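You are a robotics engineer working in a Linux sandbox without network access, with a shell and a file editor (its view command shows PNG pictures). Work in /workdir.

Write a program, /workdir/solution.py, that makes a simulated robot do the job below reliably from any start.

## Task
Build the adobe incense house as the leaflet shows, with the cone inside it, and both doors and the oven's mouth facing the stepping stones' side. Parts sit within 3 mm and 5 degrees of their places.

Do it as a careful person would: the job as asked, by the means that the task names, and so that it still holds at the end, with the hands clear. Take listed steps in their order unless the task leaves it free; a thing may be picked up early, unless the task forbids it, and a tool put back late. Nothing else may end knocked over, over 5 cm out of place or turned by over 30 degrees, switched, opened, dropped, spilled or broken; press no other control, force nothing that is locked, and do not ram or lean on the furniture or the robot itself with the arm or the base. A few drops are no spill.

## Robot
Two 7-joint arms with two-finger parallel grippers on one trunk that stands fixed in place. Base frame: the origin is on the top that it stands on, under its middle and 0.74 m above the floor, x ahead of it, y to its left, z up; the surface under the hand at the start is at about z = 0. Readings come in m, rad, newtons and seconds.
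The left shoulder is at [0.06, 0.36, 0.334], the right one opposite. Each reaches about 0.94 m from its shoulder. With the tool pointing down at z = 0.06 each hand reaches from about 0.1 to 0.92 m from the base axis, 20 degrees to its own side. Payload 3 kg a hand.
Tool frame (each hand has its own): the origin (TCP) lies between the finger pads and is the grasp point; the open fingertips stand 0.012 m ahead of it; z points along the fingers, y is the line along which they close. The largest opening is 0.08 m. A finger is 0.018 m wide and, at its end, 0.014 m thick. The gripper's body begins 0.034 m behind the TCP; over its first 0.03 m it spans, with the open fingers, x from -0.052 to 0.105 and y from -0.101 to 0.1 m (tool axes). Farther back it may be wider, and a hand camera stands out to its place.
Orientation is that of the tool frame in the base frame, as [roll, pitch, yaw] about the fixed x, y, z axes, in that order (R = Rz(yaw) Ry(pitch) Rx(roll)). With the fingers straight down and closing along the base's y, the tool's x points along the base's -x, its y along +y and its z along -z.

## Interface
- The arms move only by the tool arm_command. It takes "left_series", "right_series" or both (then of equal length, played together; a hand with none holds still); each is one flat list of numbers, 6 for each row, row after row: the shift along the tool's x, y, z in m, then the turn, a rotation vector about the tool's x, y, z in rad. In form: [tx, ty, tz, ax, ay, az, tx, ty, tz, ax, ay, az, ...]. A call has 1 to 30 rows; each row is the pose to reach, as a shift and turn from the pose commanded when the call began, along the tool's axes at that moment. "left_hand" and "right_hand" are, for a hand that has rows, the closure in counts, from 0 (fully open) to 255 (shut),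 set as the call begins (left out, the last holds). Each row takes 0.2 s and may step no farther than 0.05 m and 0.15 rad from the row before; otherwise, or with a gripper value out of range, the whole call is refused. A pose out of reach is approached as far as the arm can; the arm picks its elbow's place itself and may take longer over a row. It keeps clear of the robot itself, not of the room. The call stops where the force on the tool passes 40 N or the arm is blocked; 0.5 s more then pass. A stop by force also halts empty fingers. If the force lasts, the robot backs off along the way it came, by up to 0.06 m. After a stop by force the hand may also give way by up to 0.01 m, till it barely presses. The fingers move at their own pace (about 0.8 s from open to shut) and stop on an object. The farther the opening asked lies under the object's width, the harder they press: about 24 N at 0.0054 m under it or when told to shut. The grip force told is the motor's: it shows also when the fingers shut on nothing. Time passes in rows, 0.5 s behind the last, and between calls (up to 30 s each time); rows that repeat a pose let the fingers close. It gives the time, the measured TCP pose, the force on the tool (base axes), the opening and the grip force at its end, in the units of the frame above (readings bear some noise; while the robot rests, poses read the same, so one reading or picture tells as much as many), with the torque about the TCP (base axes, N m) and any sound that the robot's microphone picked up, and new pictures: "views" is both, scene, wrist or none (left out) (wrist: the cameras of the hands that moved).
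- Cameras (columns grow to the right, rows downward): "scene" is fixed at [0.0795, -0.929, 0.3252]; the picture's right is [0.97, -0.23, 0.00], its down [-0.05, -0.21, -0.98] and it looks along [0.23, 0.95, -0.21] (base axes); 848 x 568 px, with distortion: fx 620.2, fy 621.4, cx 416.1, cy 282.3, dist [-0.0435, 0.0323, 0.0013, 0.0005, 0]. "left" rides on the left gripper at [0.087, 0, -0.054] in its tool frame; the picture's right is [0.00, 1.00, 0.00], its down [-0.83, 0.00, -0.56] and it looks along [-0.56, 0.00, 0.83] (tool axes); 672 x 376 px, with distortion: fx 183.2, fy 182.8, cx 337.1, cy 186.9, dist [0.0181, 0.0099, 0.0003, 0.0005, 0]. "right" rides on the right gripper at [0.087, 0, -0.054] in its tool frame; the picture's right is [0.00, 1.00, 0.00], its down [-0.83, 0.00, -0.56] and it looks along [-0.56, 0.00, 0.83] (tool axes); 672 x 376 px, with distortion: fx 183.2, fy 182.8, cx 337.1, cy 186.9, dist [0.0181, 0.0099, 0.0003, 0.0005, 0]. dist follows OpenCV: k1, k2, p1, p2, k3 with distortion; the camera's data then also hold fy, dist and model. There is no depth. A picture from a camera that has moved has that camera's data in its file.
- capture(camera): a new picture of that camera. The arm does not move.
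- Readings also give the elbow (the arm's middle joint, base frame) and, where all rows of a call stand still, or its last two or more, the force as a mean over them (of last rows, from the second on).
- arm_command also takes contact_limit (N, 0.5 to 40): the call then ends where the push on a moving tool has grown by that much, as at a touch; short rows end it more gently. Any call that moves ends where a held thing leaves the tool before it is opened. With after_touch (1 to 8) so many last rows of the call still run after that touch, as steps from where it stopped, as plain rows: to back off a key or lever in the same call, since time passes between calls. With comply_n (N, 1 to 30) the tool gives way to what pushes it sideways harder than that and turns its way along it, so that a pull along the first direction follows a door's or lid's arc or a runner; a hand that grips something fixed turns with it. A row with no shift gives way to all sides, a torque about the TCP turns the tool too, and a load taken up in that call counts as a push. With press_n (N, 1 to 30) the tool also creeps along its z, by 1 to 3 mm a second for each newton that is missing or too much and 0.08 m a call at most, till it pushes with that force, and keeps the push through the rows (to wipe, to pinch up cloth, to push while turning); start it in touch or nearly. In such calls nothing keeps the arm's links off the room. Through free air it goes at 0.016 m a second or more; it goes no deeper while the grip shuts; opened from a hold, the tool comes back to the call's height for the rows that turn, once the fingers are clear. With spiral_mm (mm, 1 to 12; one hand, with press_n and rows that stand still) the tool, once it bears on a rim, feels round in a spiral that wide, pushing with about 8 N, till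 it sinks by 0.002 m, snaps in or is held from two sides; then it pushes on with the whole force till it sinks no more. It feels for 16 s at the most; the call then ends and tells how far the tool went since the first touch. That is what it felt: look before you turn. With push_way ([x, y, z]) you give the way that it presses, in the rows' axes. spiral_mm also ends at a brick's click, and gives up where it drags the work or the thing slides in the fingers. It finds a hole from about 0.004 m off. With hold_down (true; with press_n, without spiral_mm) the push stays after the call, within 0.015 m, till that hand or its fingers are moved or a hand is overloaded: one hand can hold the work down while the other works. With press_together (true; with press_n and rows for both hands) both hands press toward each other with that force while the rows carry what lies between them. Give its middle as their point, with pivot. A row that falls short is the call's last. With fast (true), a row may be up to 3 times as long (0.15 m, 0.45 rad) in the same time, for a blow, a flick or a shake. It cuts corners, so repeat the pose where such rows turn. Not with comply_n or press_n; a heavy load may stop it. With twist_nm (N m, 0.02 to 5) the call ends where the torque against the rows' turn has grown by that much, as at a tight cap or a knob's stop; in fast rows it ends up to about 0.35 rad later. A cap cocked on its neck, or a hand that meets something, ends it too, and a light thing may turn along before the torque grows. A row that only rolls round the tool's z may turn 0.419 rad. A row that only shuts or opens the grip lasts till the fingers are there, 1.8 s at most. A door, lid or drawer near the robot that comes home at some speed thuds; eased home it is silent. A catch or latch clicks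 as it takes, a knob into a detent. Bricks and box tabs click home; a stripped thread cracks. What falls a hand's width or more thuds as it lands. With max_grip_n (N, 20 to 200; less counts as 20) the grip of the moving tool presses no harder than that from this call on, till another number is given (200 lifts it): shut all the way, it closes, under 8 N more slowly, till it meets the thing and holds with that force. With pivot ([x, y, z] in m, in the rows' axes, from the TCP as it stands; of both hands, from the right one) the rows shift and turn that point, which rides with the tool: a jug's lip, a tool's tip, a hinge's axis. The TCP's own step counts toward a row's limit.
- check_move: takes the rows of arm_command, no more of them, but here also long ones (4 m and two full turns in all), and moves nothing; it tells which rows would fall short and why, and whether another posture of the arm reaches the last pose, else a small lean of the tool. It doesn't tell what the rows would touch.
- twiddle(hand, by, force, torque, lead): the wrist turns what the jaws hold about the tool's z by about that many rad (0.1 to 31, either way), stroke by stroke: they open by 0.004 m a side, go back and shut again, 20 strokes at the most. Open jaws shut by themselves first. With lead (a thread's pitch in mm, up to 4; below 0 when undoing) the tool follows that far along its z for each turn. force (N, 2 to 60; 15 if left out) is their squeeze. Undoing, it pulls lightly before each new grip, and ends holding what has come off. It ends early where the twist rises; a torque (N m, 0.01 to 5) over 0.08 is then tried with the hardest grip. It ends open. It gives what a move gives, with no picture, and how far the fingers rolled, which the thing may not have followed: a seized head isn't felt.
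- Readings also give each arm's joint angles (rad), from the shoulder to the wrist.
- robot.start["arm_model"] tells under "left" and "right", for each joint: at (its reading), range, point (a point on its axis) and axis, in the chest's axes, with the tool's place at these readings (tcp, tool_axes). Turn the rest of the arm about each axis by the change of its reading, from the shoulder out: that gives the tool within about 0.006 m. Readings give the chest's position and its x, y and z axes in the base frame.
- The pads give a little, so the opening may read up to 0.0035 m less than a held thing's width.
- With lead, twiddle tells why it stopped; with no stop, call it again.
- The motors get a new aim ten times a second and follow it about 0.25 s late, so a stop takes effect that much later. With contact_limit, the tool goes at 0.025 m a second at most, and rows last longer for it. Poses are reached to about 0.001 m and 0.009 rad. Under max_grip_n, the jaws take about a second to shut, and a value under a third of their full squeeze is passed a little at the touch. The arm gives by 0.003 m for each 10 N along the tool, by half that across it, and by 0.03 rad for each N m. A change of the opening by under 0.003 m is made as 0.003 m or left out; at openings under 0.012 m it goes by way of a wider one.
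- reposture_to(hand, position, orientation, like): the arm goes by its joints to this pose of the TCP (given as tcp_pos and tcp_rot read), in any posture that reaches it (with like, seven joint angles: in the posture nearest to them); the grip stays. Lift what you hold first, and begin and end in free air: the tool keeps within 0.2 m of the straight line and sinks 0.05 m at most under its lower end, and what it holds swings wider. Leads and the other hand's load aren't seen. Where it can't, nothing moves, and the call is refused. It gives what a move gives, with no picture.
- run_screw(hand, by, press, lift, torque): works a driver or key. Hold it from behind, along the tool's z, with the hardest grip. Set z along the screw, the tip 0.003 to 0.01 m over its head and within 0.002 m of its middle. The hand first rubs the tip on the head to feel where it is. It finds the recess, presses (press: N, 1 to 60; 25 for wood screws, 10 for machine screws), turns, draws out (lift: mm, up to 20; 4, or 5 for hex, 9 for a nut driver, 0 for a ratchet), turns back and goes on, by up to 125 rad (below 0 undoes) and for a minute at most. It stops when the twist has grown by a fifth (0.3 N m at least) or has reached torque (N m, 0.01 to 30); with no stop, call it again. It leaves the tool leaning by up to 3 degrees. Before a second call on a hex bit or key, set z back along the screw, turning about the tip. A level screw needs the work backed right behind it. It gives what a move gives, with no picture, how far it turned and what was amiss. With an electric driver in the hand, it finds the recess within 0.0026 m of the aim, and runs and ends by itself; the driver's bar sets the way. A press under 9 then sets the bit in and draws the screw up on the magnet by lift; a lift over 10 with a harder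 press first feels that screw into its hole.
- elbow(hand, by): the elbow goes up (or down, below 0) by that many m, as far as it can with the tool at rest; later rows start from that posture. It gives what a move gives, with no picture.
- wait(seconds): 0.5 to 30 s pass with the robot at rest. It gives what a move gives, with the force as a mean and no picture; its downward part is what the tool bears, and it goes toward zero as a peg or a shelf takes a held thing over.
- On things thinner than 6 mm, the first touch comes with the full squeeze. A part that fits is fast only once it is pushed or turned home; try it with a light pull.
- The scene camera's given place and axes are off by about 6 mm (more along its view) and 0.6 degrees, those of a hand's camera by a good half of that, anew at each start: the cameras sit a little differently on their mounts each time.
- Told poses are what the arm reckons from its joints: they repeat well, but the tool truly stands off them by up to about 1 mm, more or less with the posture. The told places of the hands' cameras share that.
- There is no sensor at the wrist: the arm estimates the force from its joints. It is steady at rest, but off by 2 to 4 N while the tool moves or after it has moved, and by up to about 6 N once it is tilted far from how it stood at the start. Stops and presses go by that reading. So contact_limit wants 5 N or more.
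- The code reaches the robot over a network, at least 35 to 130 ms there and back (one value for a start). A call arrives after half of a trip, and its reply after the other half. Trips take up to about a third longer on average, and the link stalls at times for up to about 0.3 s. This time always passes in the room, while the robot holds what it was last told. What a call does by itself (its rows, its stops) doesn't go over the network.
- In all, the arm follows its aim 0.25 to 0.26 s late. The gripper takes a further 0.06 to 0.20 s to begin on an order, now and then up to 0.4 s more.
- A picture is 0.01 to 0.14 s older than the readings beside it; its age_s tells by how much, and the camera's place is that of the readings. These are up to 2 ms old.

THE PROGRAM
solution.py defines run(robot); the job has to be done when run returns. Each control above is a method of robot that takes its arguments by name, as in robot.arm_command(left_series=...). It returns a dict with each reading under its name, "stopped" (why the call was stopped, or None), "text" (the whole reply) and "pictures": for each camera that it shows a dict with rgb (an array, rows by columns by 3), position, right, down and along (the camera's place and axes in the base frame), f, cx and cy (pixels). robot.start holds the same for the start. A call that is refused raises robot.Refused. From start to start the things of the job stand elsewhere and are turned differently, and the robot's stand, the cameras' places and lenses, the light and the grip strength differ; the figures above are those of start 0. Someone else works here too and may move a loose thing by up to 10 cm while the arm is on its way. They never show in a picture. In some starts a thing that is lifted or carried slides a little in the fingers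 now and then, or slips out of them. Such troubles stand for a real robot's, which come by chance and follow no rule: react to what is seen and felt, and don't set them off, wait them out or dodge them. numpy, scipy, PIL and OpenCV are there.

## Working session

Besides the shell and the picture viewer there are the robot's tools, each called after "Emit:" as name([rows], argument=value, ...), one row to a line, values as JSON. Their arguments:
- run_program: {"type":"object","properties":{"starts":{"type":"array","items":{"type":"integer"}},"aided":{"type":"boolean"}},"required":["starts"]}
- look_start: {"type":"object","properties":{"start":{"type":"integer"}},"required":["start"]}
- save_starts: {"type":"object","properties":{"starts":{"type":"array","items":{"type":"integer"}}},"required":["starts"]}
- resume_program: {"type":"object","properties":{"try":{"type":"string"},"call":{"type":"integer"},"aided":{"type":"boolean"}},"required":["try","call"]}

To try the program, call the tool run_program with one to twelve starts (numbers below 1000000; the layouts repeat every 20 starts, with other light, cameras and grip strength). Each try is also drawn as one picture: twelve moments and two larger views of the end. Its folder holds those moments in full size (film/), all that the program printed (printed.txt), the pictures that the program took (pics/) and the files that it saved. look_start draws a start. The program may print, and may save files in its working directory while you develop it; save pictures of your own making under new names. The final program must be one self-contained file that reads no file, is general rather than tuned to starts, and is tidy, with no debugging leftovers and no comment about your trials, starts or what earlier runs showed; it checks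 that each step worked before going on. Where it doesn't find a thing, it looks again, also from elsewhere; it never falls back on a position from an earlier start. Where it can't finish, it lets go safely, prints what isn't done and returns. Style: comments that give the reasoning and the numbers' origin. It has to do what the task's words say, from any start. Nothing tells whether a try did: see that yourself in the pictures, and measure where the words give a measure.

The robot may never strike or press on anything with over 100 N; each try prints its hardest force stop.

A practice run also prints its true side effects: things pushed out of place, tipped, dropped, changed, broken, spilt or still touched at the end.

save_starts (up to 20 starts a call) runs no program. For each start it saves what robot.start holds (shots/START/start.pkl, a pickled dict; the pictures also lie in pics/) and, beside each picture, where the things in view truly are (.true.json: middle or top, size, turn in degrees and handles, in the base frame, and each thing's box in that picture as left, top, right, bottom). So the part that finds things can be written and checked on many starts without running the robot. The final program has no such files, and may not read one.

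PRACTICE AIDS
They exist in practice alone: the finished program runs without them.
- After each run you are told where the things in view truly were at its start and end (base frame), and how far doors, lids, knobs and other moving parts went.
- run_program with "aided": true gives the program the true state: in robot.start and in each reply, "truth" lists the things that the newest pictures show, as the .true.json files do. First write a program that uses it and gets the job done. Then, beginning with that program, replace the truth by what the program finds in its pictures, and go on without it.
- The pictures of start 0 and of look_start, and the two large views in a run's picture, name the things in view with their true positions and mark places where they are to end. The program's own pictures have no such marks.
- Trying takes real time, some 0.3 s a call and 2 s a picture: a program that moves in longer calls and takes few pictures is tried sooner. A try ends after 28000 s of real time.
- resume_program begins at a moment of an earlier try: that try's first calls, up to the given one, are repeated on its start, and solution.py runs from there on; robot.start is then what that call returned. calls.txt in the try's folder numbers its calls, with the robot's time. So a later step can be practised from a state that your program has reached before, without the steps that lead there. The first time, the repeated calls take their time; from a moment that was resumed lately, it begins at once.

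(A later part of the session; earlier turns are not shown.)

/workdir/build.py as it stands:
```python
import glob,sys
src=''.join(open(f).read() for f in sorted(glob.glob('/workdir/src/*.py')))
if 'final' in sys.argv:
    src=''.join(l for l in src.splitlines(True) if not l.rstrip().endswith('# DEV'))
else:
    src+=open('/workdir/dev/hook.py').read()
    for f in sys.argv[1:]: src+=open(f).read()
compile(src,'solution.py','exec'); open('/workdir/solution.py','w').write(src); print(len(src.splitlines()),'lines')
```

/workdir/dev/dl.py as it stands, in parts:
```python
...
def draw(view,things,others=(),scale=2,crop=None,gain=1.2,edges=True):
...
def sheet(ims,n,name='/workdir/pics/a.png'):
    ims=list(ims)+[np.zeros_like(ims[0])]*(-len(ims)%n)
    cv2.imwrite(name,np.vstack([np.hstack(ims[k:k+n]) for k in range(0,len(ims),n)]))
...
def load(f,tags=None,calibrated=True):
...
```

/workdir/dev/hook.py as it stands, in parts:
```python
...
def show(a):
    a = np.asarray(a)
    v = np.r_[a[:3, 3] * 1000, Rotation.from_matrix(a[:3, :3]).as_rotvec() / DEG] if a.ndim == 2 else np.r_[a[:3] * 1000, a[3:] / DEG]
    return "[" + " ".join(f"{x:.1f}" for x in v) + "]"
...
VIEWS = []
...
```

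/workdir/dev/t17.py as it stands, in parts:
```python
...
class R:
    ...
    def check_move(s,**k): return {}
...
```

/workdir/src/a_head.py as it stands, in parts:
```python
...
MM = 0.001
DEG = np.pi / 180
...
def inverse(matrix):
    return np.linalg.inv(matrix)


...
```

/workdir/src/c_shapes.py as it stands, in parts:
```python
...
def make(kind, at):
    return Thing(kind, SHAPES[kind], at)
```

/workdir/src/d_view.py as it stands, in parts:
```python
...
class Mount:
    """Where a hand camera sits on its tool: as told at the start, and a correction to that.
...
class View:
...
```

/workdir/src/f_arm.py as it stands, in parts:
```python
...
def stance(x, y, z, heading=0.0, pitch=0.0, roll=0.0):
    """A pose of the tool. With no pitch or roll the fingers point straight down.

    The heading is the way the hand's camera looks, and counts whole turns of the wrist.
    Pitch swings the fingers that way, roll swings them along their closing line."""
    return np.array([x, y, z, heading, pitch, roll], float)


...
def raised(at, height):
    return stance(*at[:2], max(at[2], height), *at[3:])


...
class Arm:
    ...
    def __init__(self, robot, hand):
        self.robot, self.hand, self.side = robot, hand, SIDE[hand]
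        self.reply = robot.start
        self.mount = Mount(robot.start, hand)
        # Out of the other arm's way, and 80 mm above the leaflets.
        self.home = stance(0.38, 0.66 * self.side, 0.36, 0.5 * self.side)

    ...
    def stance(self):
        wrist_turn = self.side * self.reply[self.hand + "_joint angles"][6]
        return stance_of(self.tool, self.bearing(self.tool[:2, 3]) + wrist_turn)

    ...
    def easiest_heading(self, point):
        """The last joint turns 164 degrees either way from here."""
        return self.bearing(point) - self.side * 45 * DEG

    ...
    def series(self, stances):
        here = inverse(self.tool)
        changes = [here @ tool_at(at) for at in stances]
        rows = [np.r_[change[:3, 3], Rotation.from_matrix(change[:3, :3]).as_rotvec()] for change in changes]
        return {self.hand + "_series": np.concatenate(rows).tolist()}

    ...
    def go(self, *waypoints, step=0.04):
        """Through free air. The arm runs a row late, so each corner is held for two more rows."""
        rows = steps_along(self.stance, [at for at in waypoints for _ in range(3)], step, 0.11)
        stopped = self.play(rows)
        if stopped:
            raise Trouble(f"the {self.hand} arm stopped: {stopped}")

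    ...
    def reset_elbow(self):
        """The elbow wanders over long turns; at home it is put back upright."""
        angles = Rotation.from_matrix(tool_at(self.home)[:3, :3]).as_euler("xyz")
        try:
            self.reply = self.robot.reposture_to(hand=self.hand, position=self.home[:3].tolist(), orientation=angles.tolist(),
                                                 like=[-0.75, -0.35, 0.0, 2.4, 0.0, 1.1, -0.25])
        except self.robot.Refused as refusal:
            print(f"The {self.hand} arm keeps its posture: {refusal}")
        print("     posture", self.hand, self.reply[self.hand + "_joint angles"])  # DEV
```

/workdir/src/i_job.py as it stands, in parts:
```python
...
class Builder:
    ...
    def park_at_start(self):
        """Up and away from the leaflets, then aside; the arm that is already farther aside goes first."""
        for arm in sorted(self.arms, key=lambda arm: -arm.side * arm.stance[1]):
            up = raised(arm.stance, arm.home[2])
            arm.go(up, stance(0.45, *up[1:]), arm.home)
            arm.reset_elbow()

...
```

```bash
cd /workdir; cut -c1-190 runs/010_start1/printed.txt | head -170
```

```text
     posture left [-0.74, -0.353, -0.012, 2.37, -0.003, 1.122, -0.248]
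     posture right [-0.754, -0.353, 0.0, 2.374, 0.003, 1.119, -0.255]
  calibrated left 0.97 [0.5 4.7 -2.1 0.0 0.1 -0.1]
     posture left [-0.764, -0.353, 0.01, 2.37, 0.003, 1.124, -0.251]
  calibrated right 0.96 [-1.0 0.5 -1.9 0.6 0.3 -0.1]
     posture right [-0.766, -0.349, 0.012, 2.37, 0.003, 1.124, -0.255]
  search leaflet 0.88 [543.9 34.7 0.6 -0.0 0.0 -1.2]
  search leaflet 0.40 [535.2 -379.8 0.1 -0.0 0.0 2.9]
  search plinth 0.94 [276.6 29.9 0.2 0.0 -0.0 31.3]
  search rack 0.88 [404.5 235.1 0.6 -0.0 -0.0 -89.9]
  search board 0.96 [193.4 -181.9 0.8 0.0 -0.0 30.4]
  search barrel 0.92 [436.0 -369.5 -0.4 -0.0 -0.0 -0.0]
  search roof 0.93 [515.5 -304.2 -0.0 -0.0 0.0 -92.1]
  search room 0.82 [416.9 375.1 0.6 -0.0 -0.0 34.7]
  search cactus 0.98 [312.2 -207.7 0.2 0.0 0.0 108.4]
  search oven 0.80 [444.3 -166.8 -0.0 0.0 -0.0 -7.6]
  search holder 1.00 [243.4 257.7 0.6 0.0 0.0 -5.4]
  search chimney 0.93 [370.7 -156.3 0.4 -0.0 0.0 -0.1]
  search cone 0.97 [255.2 187.9 0.3 0.0 -0.0 -0.8]
== incense holder 70.4 127.7
  plan holder right cost 2.4 [243.4 257.7 20.3 129.6 0.0 -0.0] [238.5 23.1 27.9 121.3 0.0 -0.0] 3 0.18
     measure holder | holder 53 1.00 [-0.1 0.6 -0.2 0.0 0.0 0.0]
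     feel [0.1 -0.2 -0.2 -0.0 0.1 -0.1] None [-0.3, -0.4, 0.8] 0.0519
     measure holder | holder 135 0.44 [-0.1 0.1 -0.2 0.0 0.0 0.0]
incense holder: the holder is not where it was seen; looking again
     posture right [-0.782, -0.353, 0.024, 2.372, 0.014, 1.121, -0.264]
     posture left [-0.733, -0.353, -0.021, 2.37, -0.003, 1.121, -0.255]
     posture right [-0.74, -0.349, -0.014, 2.368, -0.003, 1.124, -0.253]
  not where it was: holder
  search leaflet 0.92 [540.0 -623.7 0.1 0.0 0.0 -0.2]
  search holder 1.00 [239.9 318.2 0.8 0.0 0.0 -3.9]
   check: right [239.9 318.2 20.5 116.1 0.0 -0.0] row 5, 6, 7 (row 5: the arm would meet the other arm; short by 0.032 m and 0.087 rad; another posture of the arm reaches the last pose)
   check: right [239.9 318.2 20.5 131.1 0.0 -0.0] row 5, 6, 7 (row 5: the arm would meet the other arm; short by 0.035 m and 0.105 rad; another posture of the arm reaches the last pose)
   check: right [239.9 318.2 20.5 41.1 0.0 0.0] row 5, 6, 7 (row 5: the arm would meet the other arm; short by 0.032 m and 0.035 rad; another posture of the arm reaches the last pose)
   check: right [239.9 318.2 20.5 146.1 0.0 -0.0] row 5, 6, 7 (row 5: the arm would meet the other arm; short by 0.037 m and 0.105 rad; another posture of the arm reaches the last pose)
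   check: right [239.9 318.2 20.5 191.1 0.0 -0.0] row 5, 6, 7 (row 5: the arm would meet the other arm; short by 0.093 m and 1.972 rad; another posture of the arm reaches the last pose)
   check: right [239.9 318.2 20.5 26.1 0.0 0.0] row 5, 6, 7 (row 5: the arm would meet the other arm; short by 0.03 m and 0.035 rad; another posture of the arm reaches the last pose)
   check: right [239.9 318.2 20.5 206.1 -0.0 -0.0] row 5, 6, 7 (row 5: the arm would meet the other arm; short by 0.085 m and 1.78 rad; another posture of the arm reaches the last pose)
   check: right [239.9 318.2 20.5 11.1 -0.0 0.0] row 5, 6, 7 (row 5: the arm would meet the other arm; short by 0.032 m and 0.017 rad; no clear posture reaches the last pose from here; it do
   check: right [239.9 318.2 20.5 221.1 -0.0 -0.0] row 4, 5, 6, 7 (row 4: the arm would meet the robot's body; short by 0.079 m and 1.641 rad; another posture of the arm reaches the last pos
   check: right [239.9 318.2 20.5 101.1 0.0 0.0] row 5, 6, 7 (row 5: the arm would meet the other arm; short by 0.048 m and 0.105 rad; no clear posture reaches the last pose from here; it do
   check: right [239.9 318.2 20.5 86.1 0.0 0.0] row 5, 6, 7 (row 5: the arm would meet the other arm; short by 0.08 m and 0.157 rad; no clear posture reaches the last pose from here; it does
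   check: right [239.9 318.2 20.5 56.1 0.0 0.0] row 5, 6, 7 (row 5: the arm would meet the other arm; short by 0.03 m and 0.052 rad; no clear posture reaches the last pose from here; it does
   check: right [239.9 318.2 20.5 71.1 0.0 0.0] row 5, 6, 7 (row 5: the arm would meet the other arm; short by 0.086 m and 0.14 rad; no clear posture reaches the last pose from here; it does
  plan holder right cost 4.8 [239.9 318.2 22.2 116.1 12.0 -0.0] [238.2 22.9 30.1 106.2 12.0 -0.0] 3 0.18
     measure holder | holder 57 1.00 [0.2 0.7 -0.3 0.0 0.0 0.0]
     feel [-0.2 -0.6 -0.0 0.3 -0.0 0.0] None [0.2, 0.2, 0.7] 0.0519
     measure holder | holder 136 1.00 [-0.2 0.0 0.1 0.0 0.0 0.0]
     trim [0.1 -0.7 0.0 0.3 -0.0 0.0]
     trim [0.2 0.6 -0.2 -0.2 0.0 0.0]
     trim [0.2 -0.8 0.8 0.3 0.0 -0.1]
   grip holder 0.0309 39.1 [0.5, 1.2, 0.2]
     house incense holder | plinth 498 0.96 [0.3 0.1 -0.6 -0.1 -0.0 0.1] | holder 66 1.00 [1.3 0.0 -0.1 -0.0 -0.4 -0.0]
     in hand [-0.7 0.0 -0.5 0.0 -0.4 -0.0]
     feel [0.8 0.0 0.4 -0.2 -0.2 -0.4] None [-1.1, 0.3, 0.4] 0.0309
     house incense holder | plinth 459 0.95 [0.2 0.1 0.2 0.1 -0.2 -0.0] | holder 64 1.00 [0.3 0.0 -0.2 0.0 -0.2 0.0]
     in hand [-1.0 0.1 -0.2 -0.0 -0.7 0.0]
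     trim [0.7 0.1 0.1 -0.3 -0.1 -0.3]
     trim [0.0 0.2 -0.0 0.1 0.1 0.2]
     feel [-0.2 -0.4 0.2 0.1 0.2 0.2] None [-0.8, 3.3, 1.2] 0.0309
   lowered incense holder: -0.5 mm left
     house incense holder | plinth 486 0.79 [-0.6 0.2 -0.3 -0.3 -0.1 0.4] | holder 51 0.96 [0.6 -0.7 -0.5 0.5 0.0 -0.0]
   seated incense holder: 1.4 mm 0.9 deg [0.2 -1.2 -0.6 0.9 0.2 -45.2]
     posture right [-0.766, -0.353, 0.012, 2.372, 0.003, 1.121, -0.258]
== incense cone 203.6 299.4
  plan cone right cost 1.7 [255.0 188.1 23.7 148.6 -0.0 -0.0] [238.5 22.1 36.9 136.7 -0.3 -0.2] 3 0.18
     measure cone | cone 22 1.00 [0.5 0.0 -0.0 -0.0 0.0 -0.0]
     feel [-0.2 0.2 0.3 -0.0 -0.2 -0.1] None [-0.8, -0.5, 1.5] 0.0348
     measure cone | cone 65 1.00 [-0.0 0.1 0.4 0.0 0.0 0.0]
     trim [-0.1 0.1 -0.3 -0.0 -0.2 -0.1]
     trim [-0.0 0.1 -0.4 -0.0 0.3 0.2]
     trim [-0.0 -0.2 0.6 -0.0 0.3 0.2]
   grip cone 0.0135 38.7 [-1.5, -0.8, -0.4]
     house incense cone | plinth 504 0.99 [0.1 -1.3 0.2 0.2 0.3 0.0] | cone 24 1.00 [0.7 -0.1 -0.1 0.0 -0.8 0.0]
     guides incense cone | holder 47 0.98 [-0.7 0.2 0.0 -0.0 -0.0 0.0]
     in hand [-0.5 -0.1 -0.4 -0.0 -0.8 0.0]
     feel [-0.1 -0.3 0.1 -0.0 -0.1 0.2] None [-0.7, -0.9, 1.9] 0.0135
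     house incense cone | plinth 500 0.98 [0.3 0.0 0.0 0.0 -0.1 -0.0] | cone 24 1.00 [-0.0 -0.0 -0.0 -0.0 -0.0 -0.0]
     guides incense cone | holder 25 0.72 [-0.1 -0.0 0.0 -0.0 -0.0 0.0]
     in hand [-0.4 -0.2 -0.4 -0.0 -0.8 0.0]
     trim [-0.2 -0.4 0.2 0.0 -0.1 0.3]
     trim [-0.3 0.4 0.2 -0.1 0.2 -0.1]
     trim [-0.1 -0.6 0.1 -0.1 -0.2 -0.1]
     feel [0.1 0.3 2.5 -0.1 -0.2 -0.1] stopped in row 11 (right hand): the force on the tool changed by as much as was asked; the commanded pose now lies on the row's line, as far along as t
   lowered incense cone: 1.8 mm left
     house incense cone | plinth 503 1.00 [-0.1 0.1 0.0 0.0 0.1 -0.0] | cone 20 0.90 [0.6 -0.2 -0.4 0.2 0.0 -0.0]
     guides incense cone | holder 27 1.00 [0.2 0.2 -0.0 -0.0 0.0 0.0]
   seated incense cone: 1.7 mm 0.3 deg [0.5 -1.0 1.3 0.1 -0.3 -45.0]
     posture right [-0.77, -0.354, 0.017, 2.374, 0.003, 1.121, -0.253]
== door wall 203.6 358.2
  heading door wall 119 [360.5 234.9 9.9 -0.0 -0.0 -89.9]
   check: right [256.0 -5.9 57.3 211.6 0.1 0.0] row 10, 11 (row 10: the arm would meet the robot's body; short by 0.02 m and 0.768 rad; another posture of the arm reaches the last pose)
  plan door wall left cost 4.4 [360.5 234.9 58.9 -89.9 0.0 -0.0] [256.0 -5.9 57.3 31.6 -0.1 -0.0] 3 0.18
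     measure door wall | door wall 171 0.92 [-0.1 0.1 -0.1 -0.0 -0.0 -0.3]
     feel [0.5 0.0 -0.1 -0.1 0.3 -0.1] None [-0.5, -0.9, 0.2] 0.0225
     measure door wall | door wall 297 0.95 [0.3 0.1 -0.6 -0.0 -0.0 0.2]
     trim [0.3 0.4 0.5 -0.3 0.3 -0.1]
     trim [0.4 0.3 0.5 0.3 -0.2 -0.0]
     trim [-0.2 -0.6 -1.2 -0.1 0.2 0.0]
   grip door wall 0.0099 39.0 [0.4, -2.0, 1.1]
     house door wall | plinth 276 0.95 [0.4 -0.1 -0.8 0.0 -0.1 -0.2] | door wall 123 1.00 [0.1 0.1 0.3 -0.1 0.1 0.0]
     in hand [-0.2 0.1 0.1 0.1 0.1 -0.0]
     feel [0.4 0.6 -0.2 -0.2 -0.1 0.4] None [0.3, -0.9, 0.4] 0.0099
     house door wall | plinth 325 0.89 [0.4 0.0 0.5 -0.1 0.0 -0.0] | door wall 124 0.98 [0.1 0.0 -0.2 -0.1 0.0 -0.0]
     in hand [-0.4 0.1 0.3 0.2 0.1 0.0]
     trim [0.1 0.4 -1.0 -0.2 -0.1 0.3]
     trim [-0.0 -0.8 -0.3 -0.1 0.3 -0.0]
     trim [0.1 0.3 0.3 -0.2 -0.4 -0.2]
     feel [-0.3 -0.5 0.6 0.4 0.1 -0.0] None [0.1, -1.8, -0.3] 0.0099
   lowered door wall: -0.1 mm left
     house door wall | plinth 298 0.90 [-0.3 -0.1 -0.2 -0.0 0.0 0.0] | door wall 169 0.87 [0.3 -0.1 -0.4 -0.3 0.2 0.1]
   seated door wall: 0.3 mm 0.5 deg [0.1 -0.4 -0.2 -0.3 0.1 0.4]
     posture left [-0.764, -0.353, 0.01, 2.372, 0.003, 1.119, -0.257]
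== plain wall 419.5 358.2
  plan plain wall left cost 0.9 [404.3 235.1 58.8 -89.9 0.0 -0.0] [221.9 50.6 56.6 -148.6 0.0 0.1] 3 0.18
     measure plain wall | plain wall 154 0.98 [0.3 0.3 -0.5 0.0 0.0 -0.0]
     feel [-0.6 0.0 -0.2 -0.1 0.1 -0.2] None [0.1, 0.9, 0.4] 0.0219
     measure plain wall | plain wall 279 0.95 [0.2 0.0 -0.3 0.0 0.0 -0.0]
     trim [-0.8 0.3 0.2 -0.1 0.1 -0.2]
     trim [0.3 0.1 -0.3 0.2 -0.2 0.1]
     trim [0.3 0.1 -0.3 0.2 -0.2 0.1]
   grip plain wall 0.0099 39.3 [0.3, 0.3, 0.3]
     house plain wall | plinth 342 0.94 [-0.9 -0.2 0.1 0.0 0.0 -0.2] | plain wall 124 0.94 [0.1 0.0 0.0 -0.1 0.3 0.1]
     in hand [-0.0 0.0 0.1 0.1 0.3 -0.1]
     feel [-0.2 0.1 0.3 -0.1 0.0 0.2] None [0.8, -0.8, -0.1] 0.0099
     house plain wall | plinth 411 0.93 [-0.2 0.0 0.1 0.1 0.2 0.1] | plain wall 126 0.98 [-0.3 -0.0 0.2 -0.1 -0.1 -0.0]
     in hand [0.3 -0.0 -0.0 0.2 0.2 -0.1]
     trim [0.1 0.5 0.3 -0.2 -0.0 0.2]
     trim [0.1 0.5 0.3 -0.2 -0.0 0.2]
     trim [-0.0 -0.4 0.2 -0.2 -0.0 0.2]
     feel [0.5 -0.2 0.7 -0.2 -0.1 0.2] stopped in row 8 (left hand): the force on the tool changed by as much as was asked; the commanded pose now lies on the row's line, as far along as the
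   lowered plain wall: -0.0 mm left
     house plain wall | plinth 386 0.95 [0.2 0.0 -0.1 -0.0 -0.0 -0.0] | plain wall 150 0.98 [-0.1 -0.2 -0.1 -0.1 0.4 -0.0]
   seated plain wall: 0.4 mm 0.5 deg [0.5 -0.4 -0.0 -0.8 0.2 179.8]
     posture left [-0.756, -0.353, 0.002, 2.372, 0.0, 1.119, -0.255]
== left wall 477.4 358.2
  plan short wall left cost 0.4 [448.4 199.2 58.8 -89.9 0.0 -0.0] [195.2 -4.9 57.0 -58.7 -0.0 -0.2] 3 0.18
     measure short wall | short wall 61 0.93 [-1.2 0.4 -0.1 -0.0 0.0 -0.4]
     feel [0.0 0.6 -0.2 -0.1 -0.3 0.1] None [-0.6, -0.8, 1.9] 0.0219
     measure short wall | short wall 103 0.95 [0.9 -0.1 -0.6 -0.0 0.0 0.5]
     trim [0.0 1.5 0.3 -0.6 -0.3 0.0]
     trim [0.2 0.1 -0.7 -0.0 0.2 -0.0]
     trim [0.3 0.1 0.4 -0.1 -0.3 0.1]
   grip short wall 0.0099 38.8 [0.2, -0.7, 0.3]
     house left wall | plinth 436 0.92 [0.4 -0.0 0.3 -0.1 -0.1 0.2] | short wall 80 0.99 [0.4 0.0 -0.7 -0.2 -0.5 0.1]
     guides left wall | door wall 86 0.90 [0.0 0.3 -0.0 -0.0 -0.0 -0.1] | plain wall 127 0.98 [-0.1 -0.0 0.0 0.0 -0.0 0.0]
     in hand [-0.6 0.0 1.0 0.2 -0.5 -0.1]
     feel [-0.7 -0.1 0.0 -0.1 -0.1 0.1] None [-0.2, -1.1, 0.8] 0.0099
     house left wall | plinth 432 0.91 [-0.0 -0.2 -0.4 -0.1 -0.0 -0.0] | short wall 80 1.00 [0.2 0.0 -0.4 -0.0 -0.1 0.0]
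     guides left wall | door wall 84 0.85 [0.1 0.2 -0.0 -0.0 0.0 -0.1] | plain wall 132 0.95 [-0.0 0.0 0.0 0.0 -0.0 0.1]
     in hand [-0.8 0.0 1.4 0.3 -0.6 -0.1]
     trim [-0.6 -0.3 0.1 -0.0 -0.0 -0.0]
     trim [0.3 -0.3 0.1 -0.0 -0.0 -0.0]
     trim [0.3 -0.3 0.1 -0.0 -0.0 -0.0]
     feel [0.3 0.2 0.4 -0.0 0.1 -0.1] None [1.6, -3.8, 0.5] 0.0099
   lowered left wall: -0.3 mm left
     house left wall | plinth 452 0.84 [-0.2 0.3 0.0 -0.1 -0.1 -0.5] | short wall 44 1.00 [-0.7 -0.2 -0.7 0.1 0.0 -0.3]
     guides left wall | door wall 80 0.93 [0.3 -0.0 0.0 0.0 0.0 0.1] | plain wall 166 0.95 [0.1 -0.3 -0.0 0.0 -0.0 -0.7]
   seated left wall: 1.0 mm 0.2 deg [-0.5 -0.2 -0.9 -0.1 0.1 -179.8]
     posture left [-0.759, -0.351, 0.007, 2.37, 0.0, 1.122, -0.251]
== right wall 538.5 358.2
  plan short wall left cost 0.4 [448.3 271.2 58.8 -89.9 0.0 -0.0] [282.0 48.7 56.7 -59.0 0.3 0.0] 3 0.18
     measure short wall | short wall 71 0.94 [0.6 0.3 -0.1 -0.0 0.0 0.3]
     feel [-0.7 0.0 0.2 0.0 -0.1 -0.2] None [-0.1, -1.2, 0.9] 0.0219
     measure short wall | short wall 153 0.91 [0.7 0.1 -0.5 -0.0 -0.0 -0.2]
     trim [-0.7 0.7 0.6 0.2 -0.1 -0.2]
     trim [0.1 0.3 -0.4 0.2 -0.0 0.3]
     trim [0.2 0.1 0.6 -0.3 -0.0 0.3]
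   grip short wall 0.0099 39.4 [0.3, -0.2, 0.3]
     house right wall | plinth 456 0.85 [-0.3 0.4 0.1 0.2 0.2 0.0] | short wall 81 0.99 [-0.2 -0.0 -0.5 -0.0 -0.3 0.1]
```

View /workdir/runs/010_start1/film.png

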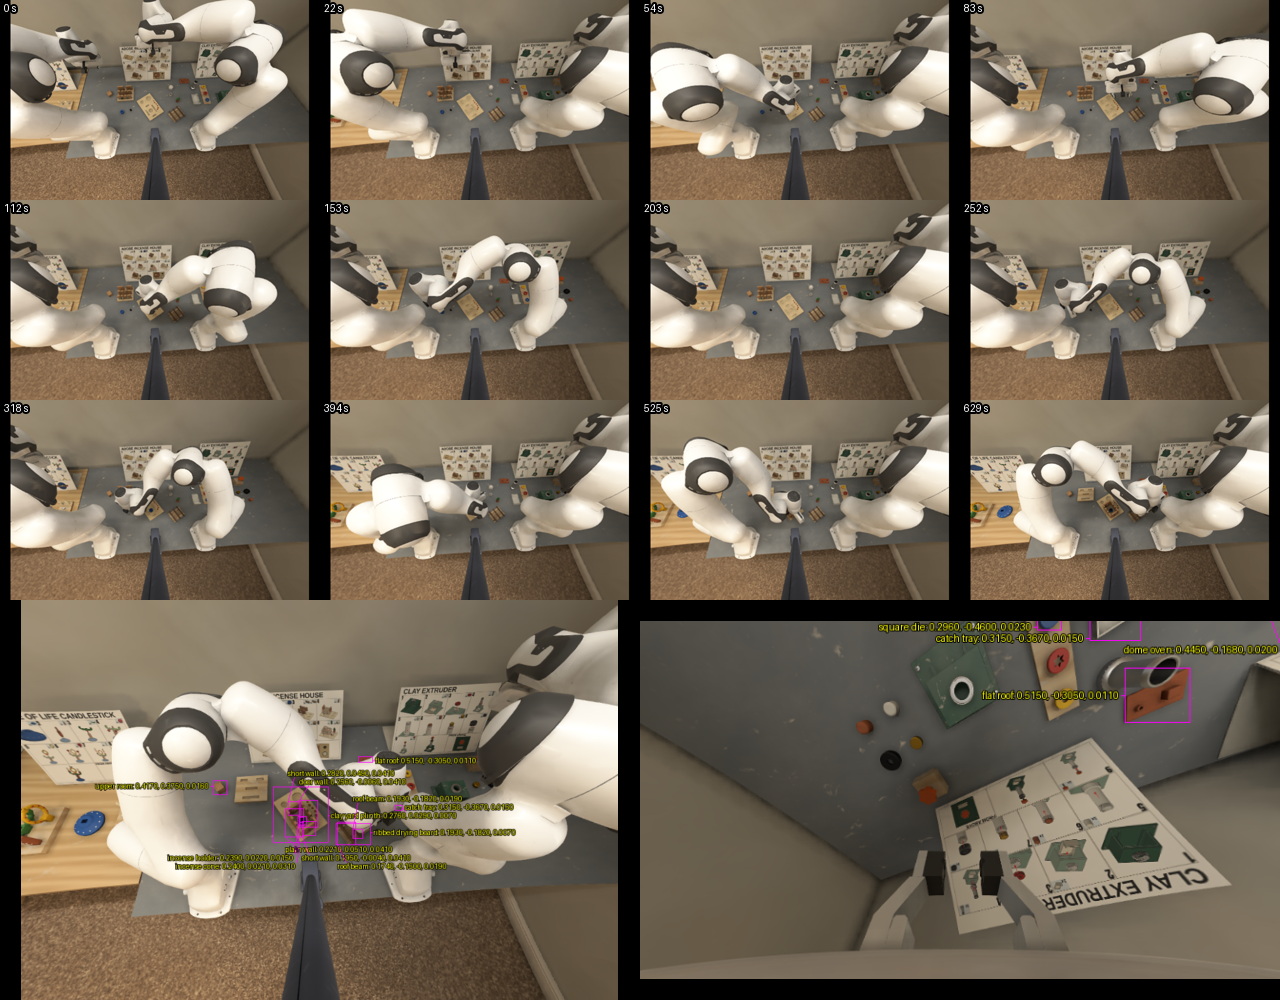

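```bash
cd /workdir && cat > dev/rl.py <<'EOF'
exec(open('/workdir/dev/dl.py').read())
exec(open('/workdir/dev/hook.py').read().split('def record')[0])
class Rec:
    def __init__(s,d):
        s.VIEWS,s.R,M=pickle.load(open(glob.glob(f'/workdir/runs/{d}*/rec.pkl')[0],'rb')); s.M={}
        for h,(a,b) in M.items():
            m=Mount.__new__(Mount); m.told,m.error=a,b; s.M[h]=m
    def view(s,n):
        h,r=s.VIEWS[n]; r=dict(r); p=dict(r['pictures'][h]); p['rgb']=cv2.imdecode(p['rgb'],1); r['pictures']={h:p}
        v=View(r,h,s.M[h]); v.reply=r; return v
    def things(s,k): return [make(n,at.copy()) for n,at,b in s.R[k][2]]
    def find(s,tag): return [k for k,r in enumerate(s.R) if tag in r[0]]
    def pic(s,k,scale=2,crop=None,only=None):
        T=s.things(k); names=only or sum(s.R[k][3],[])
        return draw(s.view(s.R[k][1]),[t for t in T if t.name in names],[t for t in T if t.name not in names],scale,crop)
EOF
cat > dev/t18.py <<'EOF'
exec(open('/workdir/dev/rl.py').read())
r=Rec('010'); ks=r.find('measure beam')+r.find('house left wall')[1:]
sheet([r.pic(k)[:,250:1100] for k in ks],2)
EOF
python3 dev/t18.py; sed -n '170,230p' runs/010_start1/printed.txt | cut -c1-200; head -30 runs/010_start1/calls.txt | cut -c1-200
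```

```text
     house right wall | plinth 456 0.85 [-0.3 0.4 0.1 0.2 0.2 0.0] | short wall 81 0.99 [-0.2 -0.0 -0.5 -0.0 -0.3 0.1]
     guides right wall | door wall 75 0.96 [-0.1 -0.0 0.0 0.0 -0.0 0.1] | plain wall 131 0.92 [-0.1 0.0 0.0 -0.0 -0.0 -0.1]
     in hand [1.0 -0.1 0.0 0.0 -0.3 -0.1]
     feel [-0.0 -0.9 0.2 0.5 -0.1 -0.2] None [-0.6, -1.0, 0.4] 0.0099
     house right wall | plinth 464 0.84 [-0.0 -0.3 0.2 -0.1 0.0 0.0] | short wall 82 0.99 [-0.1 0.0 -0.1 0.0 -0.1 0.1]
     guides right wall | door wall 71 0.85 [-0.1 -0.0 0.0 0.0 -0.0 0.0] | plain wall 132 0.92 [-0.1 -0.0 0.0 0.0 -0.0 -0.0]
     in hand [1.0 -0.0 0.2 -0.0 -0.4 -0.2]
     trim [-0.2 -0.6 -0.1 0.6 0.1 -0.1]
     trim [-0.2 0.4 -0.5 0.1 0.1 -0.1]
     trim [-0.1 0.4 0.5 -0.3 -0.3 0.0]
     feel [0.2 -0.3 0.4 -0.3 0.1 -0.1] None [-0.1, -1.0, 0.0] 0.0099
   lowered right wall: -0.3 mm left
     house right wall | plinth 504 0.80 [0.2 -0.3 -0.1 0.0 -0.2 0.1] | short wall 44 0.95 [-0.5 -0.0 -0.4 -0.0 -0.1 -0.3]
     guides right wall | door wall 55 1.00 [0.0 0.1 -0.0 -0.0 -0.0 0.0] | plain wall 168 0.77 [-0.0 -0.3 -0.0 0.0 0.0 0.3]
   seated right wall: 0.7 mm 0.8 deg [0.1 0.2 -0.7 0.5 -0.4 179.3]
     posture left [-0.771, -0.351, 0.016, 2.37, 0.003, 1.121, -0.26]
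== left beam 598.2 358.2
   check: left [132.0 -174.0 27.3 -149.5 -0.0 -0.0] row 4 (row 4: the arm would meet the other arm; short by 0.009 m and 0.035 rad; another posture of the arm reaches the last pose)
   check: left [151.2 -206.7 27.3 -149.5 -0.0 -0.0] row 5, 6, 7 (row 5: the arm would meet the other arm; short by 0.021 m and 0.07 rad; another posture of the arm reaches the last pose)
   check: left [170.5 -239.5 27.3 -149.5 -0.0 -0.0] row 5, 6, 7 (row 5: the arm would meet the other arm; short by 0.038 m and 0.122 rad; no clear posture reaches the last pose from here; it does with
   check: left [132.0 -174.0 29.0 -149.5 12.0 -0.0] row 4 (row 4: the arm would meet the robot's body; short by 0.18 m and 0.628 rad; another posture of the arm reaches the last pose)
   check: left [151.2 -206.7 29.0 -149.5 12.0 -0.0] row 5 (row 5: the arm would meet the other arm; short by 0.008 m and 0.035 rad; another posture of the arm reaches the last pose)
  plan beam left cost 5.3 [170.5 -239.5 29.0 -149.5 12.0 -0.0] [241.9 -33.2 68.7 -58.8 12.1 0.0] 3 0.18
     measure beam | beam 81 0.86 [-0.3 -0.1 -0.1 0.0 -0.0 -0.1]
     feel [0.1 -0.1 -0.2 0.1 -0.2 -0.1] None [1.0, -1.2, 0.1] 0.0198
     measure beam | beam 213 0.88 [-3.8 -0.1 -1.2 -0.0 -0.0 -0.1]
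     trim [3.5 1.9 1.0 0.2 -0.2 -0.1]
     trim [0.3 0.3 -0.0 0.2 -0.2 -0.1]
     trim [-0.0 0.2 0.1 -0.2 -0.0 0.2]
   grip beam 0.009 39.5 [0.3, -1.2, 1.0]
   check: left [241.9 -33.2 68.8 -58.8 12.1 0.0] row 1 (row 1: the arm would meet the other arm; short by 0.022 m and 0.0 rad; another posture of the arm reaches the last pose)
   check: left [191.2 50.6 68.6 -238.8 11.9 -0.0] row 1 (row 1: the arm would meet the other arm; short by 0.022 m and 0.0 rad; another posture of the arm reaches the last pose)
left beam: the hand cannot bring the beam to its place; looking again
   check: left [380.0 660.0 360.0 28.6 0.0 0.0] row 1 (row 1: the arm would meet the other arm; short by 0.021 m and 0.0 rad; another posture of the arm reaches the last pose)
short [318.0 152.7 360.0 -62.5 0.0 0.0] [167.1 -242.3 158.2 -149.8 12.2 -0.1] time_s: 628.7
left_tcp_pos: [0.1671, -0.2423, 0.1582]
left_tcp_rot: [-3.14, 0.213, 0.527]
left_wrist_force: [0.3, -1.5, 0.2]
left_ft_torque: [0.03, 0.15, 0.08]
left_grip_width: 0.009
left_grip_force: 38.9
left_joint angles: [0.494, 0.614, 0.902, 2.021, -0.415, 0.7, -1.012]
left_elbow: [0.2261, 0.1969, 0.563]
left hand out of reach, approached as far as the arm can: row 3 (row 3: the arm would meet the other arm; short by 0.026 m and 0.0 rad)
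right_tcp_pos: [0.3804, -0.6599, 0.3599]
right_tcp_rot: [-3.139, 0.002, 2.639]
right_wrist_force: [-0.3, -0.4, -0.1]
right_ft_torque: [0.04, 0.02, -0.01]
right_grip_width: 0.0204
right_grip_force: 0.1
right_joint angles: [-0.766, -0.353, 0.014, 2.372, 0.002, 1.119, -0.253]
right_elbow: [0.0379, -0.3371, 0.6589]
left joints allow a turn about the tool's z of: [0.349, -1.222]
chest position: [0.0, 0.0001, 0.334]
chest axes: [[1.0, 0.0, 0.0], [0.0, 1.0, 0.0], [0.0, 0.0, 1.0]]
head pan, tilt: [-0.072, 1.117]
Not done: the left arm fell short of its aim
real 746 cpu 47
1 4.0 s arm_command
2 5.3 s reposture_to
3 11.4 s arm_command
4 13.5 s reposture_to
5 15.7 s arm_command
6 16.8 s wait
7 17.0 s capture
8 19.0 s arm_command
9 20.2 s wait
10 20.3 s capture
11 22.4 s arm_command
12 23.5 s wait
13 23.6 s capture
14 25.7 s arm_command
15 26.8 s wait
16 26.9 s capture
17 28.8 s arm_command
18 29.9 s wait
19 30.1 s capture
20 33.1 s arm_command
21 34.2 s wait
22 34.4 s capture
23 41.6 s arm_command
24 43.3 s arm_command
25 44.4 s wait
26 44.5 s capture
27 48.6 s arm_command
28 49.7 s wait
29 49.8 s capture
30 53.9 s arm_command
```

View /workdir/pics/a.png

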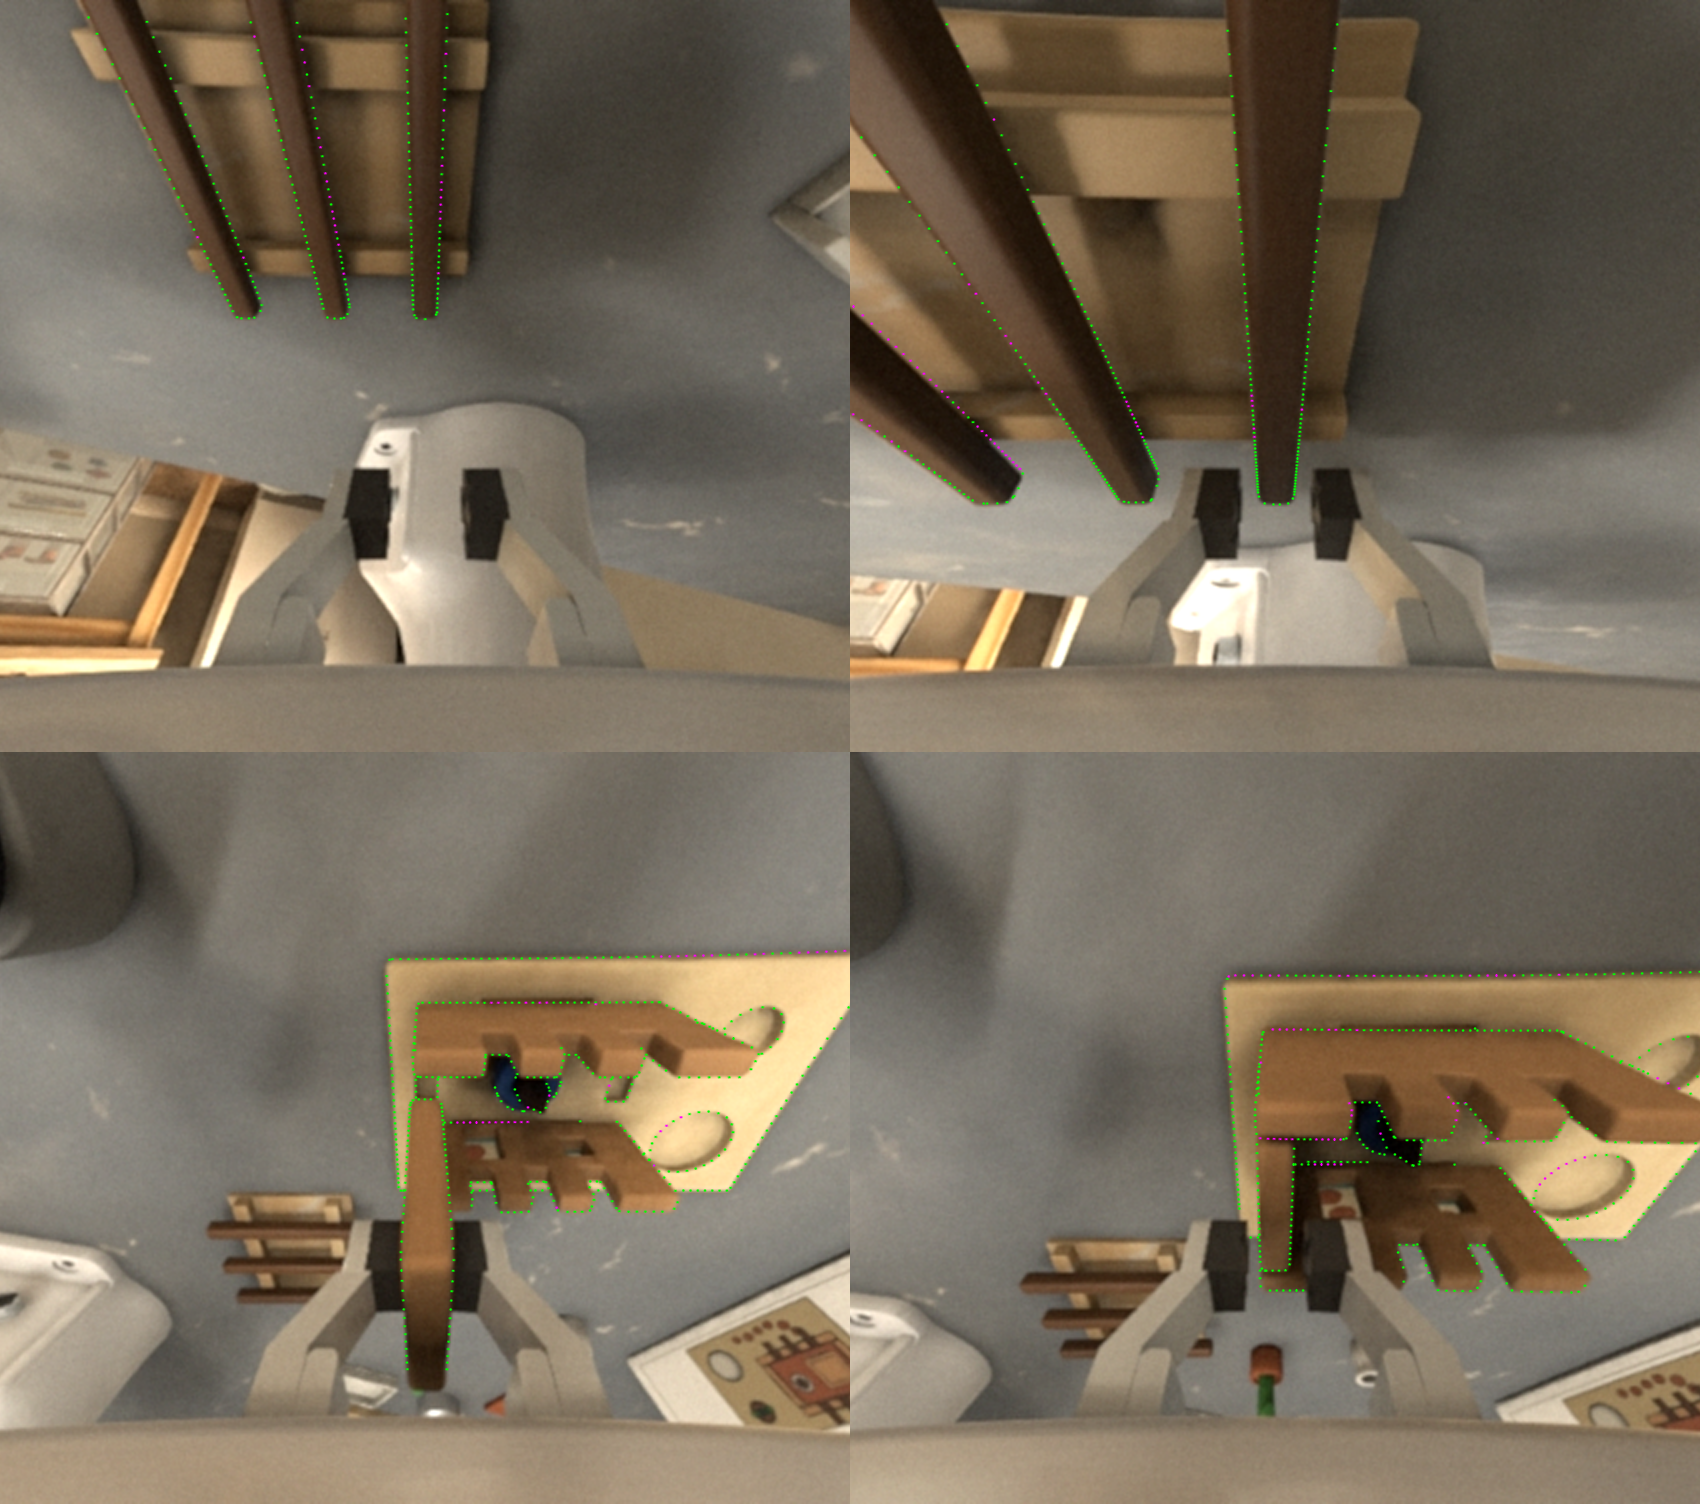

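```bash
cd /workdir && sed -i 's/stance(0.38, 0.66 \* self.side, 0.36, 0.5 \* self.side)/stance(0.44, 0.72 * self.side, 0.36, 0.5 * self.side)/; s/like=\[-0.75, -0.35, 0.0, 2.4, 0.0, 1.1, -0.25\]/like=[-0.76, -0.05, 0.0, 2.05, 0.0, 1.1, -0.26]/' src/f_arm.py && cat > dev/x1.py <<'EOF'

def _run(robot):
    b = Builder(robot); b.park_at_start(); a = b.arms[1]; out = []
    def chk(tag, rows):
        r = robot.check_move(**a.series(rows)); out.append((tag, rows, r.get("right hand would fall short")))
    t0 = time.time()
    def radial(tag, c, d, r0, z, h, p):
        u = np.array([np.cos(d * DEG), np.sin(d * DEG)]); P = [np.array(c) + u * (r0 - 0.01 * k) for k in range(26)]
        hh = a.easiest_heading(P[14]) + h * DEG
        first = stance(*P[0], z, hh, p * DEG); top = raised(first, 0.2)
        chk((tag, d, z, h, p), [a.stance + (top - a.stance) * k / 3 for k in (1, 2, 3)] + [stance(*q, z, hh, p * DEG) for q in P])
    left = robot.start["left_tcp_pos"][1] > 0.3
    H = range(-150, 151, 30)
    if left:
        for d, z, h in itertools.product((-15, -45, -70), (0.02, 0.1, 0.18), H): radial("other", (0.06, 0.36), d, 0.36, z, h, 0)
        for d, z, h in itertools.product((-45, 0, 35), (0.02, 0.18), H): radial("trunk", (0, 0), d, 0.3, z, h, 0)
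        for x, y, p, s in itertools.product((0.14, 0.24, 0.34), (-0.15, -0.03, 0.09), (0, -24, 24), (1, -1)):
            first = stance(x, y, 0.04, a.easiest_heading(np.array([x, y])), p * DEG); top = raised(first, 0.2)
            chk(("turn", x, y, p, s), [a.stance + (top - a.stance) * k / 3 for k in (1, 2, 3)] + [first + [0, 0, 0, s * k * 8 * DEG, 0, 0] for k in range(26)])
    else:
        for d, z, h, p in itertools.product((10, 45, 70, 88), (0.02, 0.18), H, (0, -24, 24)): radial("own", (0.06, -0.36), d, 0.42 if d < 70 else 0.36 if d < 80 else 0.28, z, h, p)
    print("checks", len(out), time.time() - t0)
    pickle.dump(out, open("checks.pkl", "wb"))
    a.go(stance(0.4, -0.2, 0.3), stance(0.3, 0, 0.15, 1.0)); t0 = time.time()
    for axis in (1, 2):
        cmd = 0; T0 = a.tool
        for d in [0, 0] + [0.3] * 6 + [0] + [-0.3] * 6 + [0] + [1] * 3 + [0] + [-1] * 3 + [0, 5, 0, -5, 0]:
            row = [0.0] * 6; row[axis] = d * MM; cmd += d
            a.reply = robot.arm_command(right_series=row); print(axis, d, round(cmd, 1), show(inverse(T0) @ a.tool), a.reply["time_s"])
    print("small", time.time() - t0)
EOF
python3 build.py dev/x1.py
```

```text
1703 lines
```

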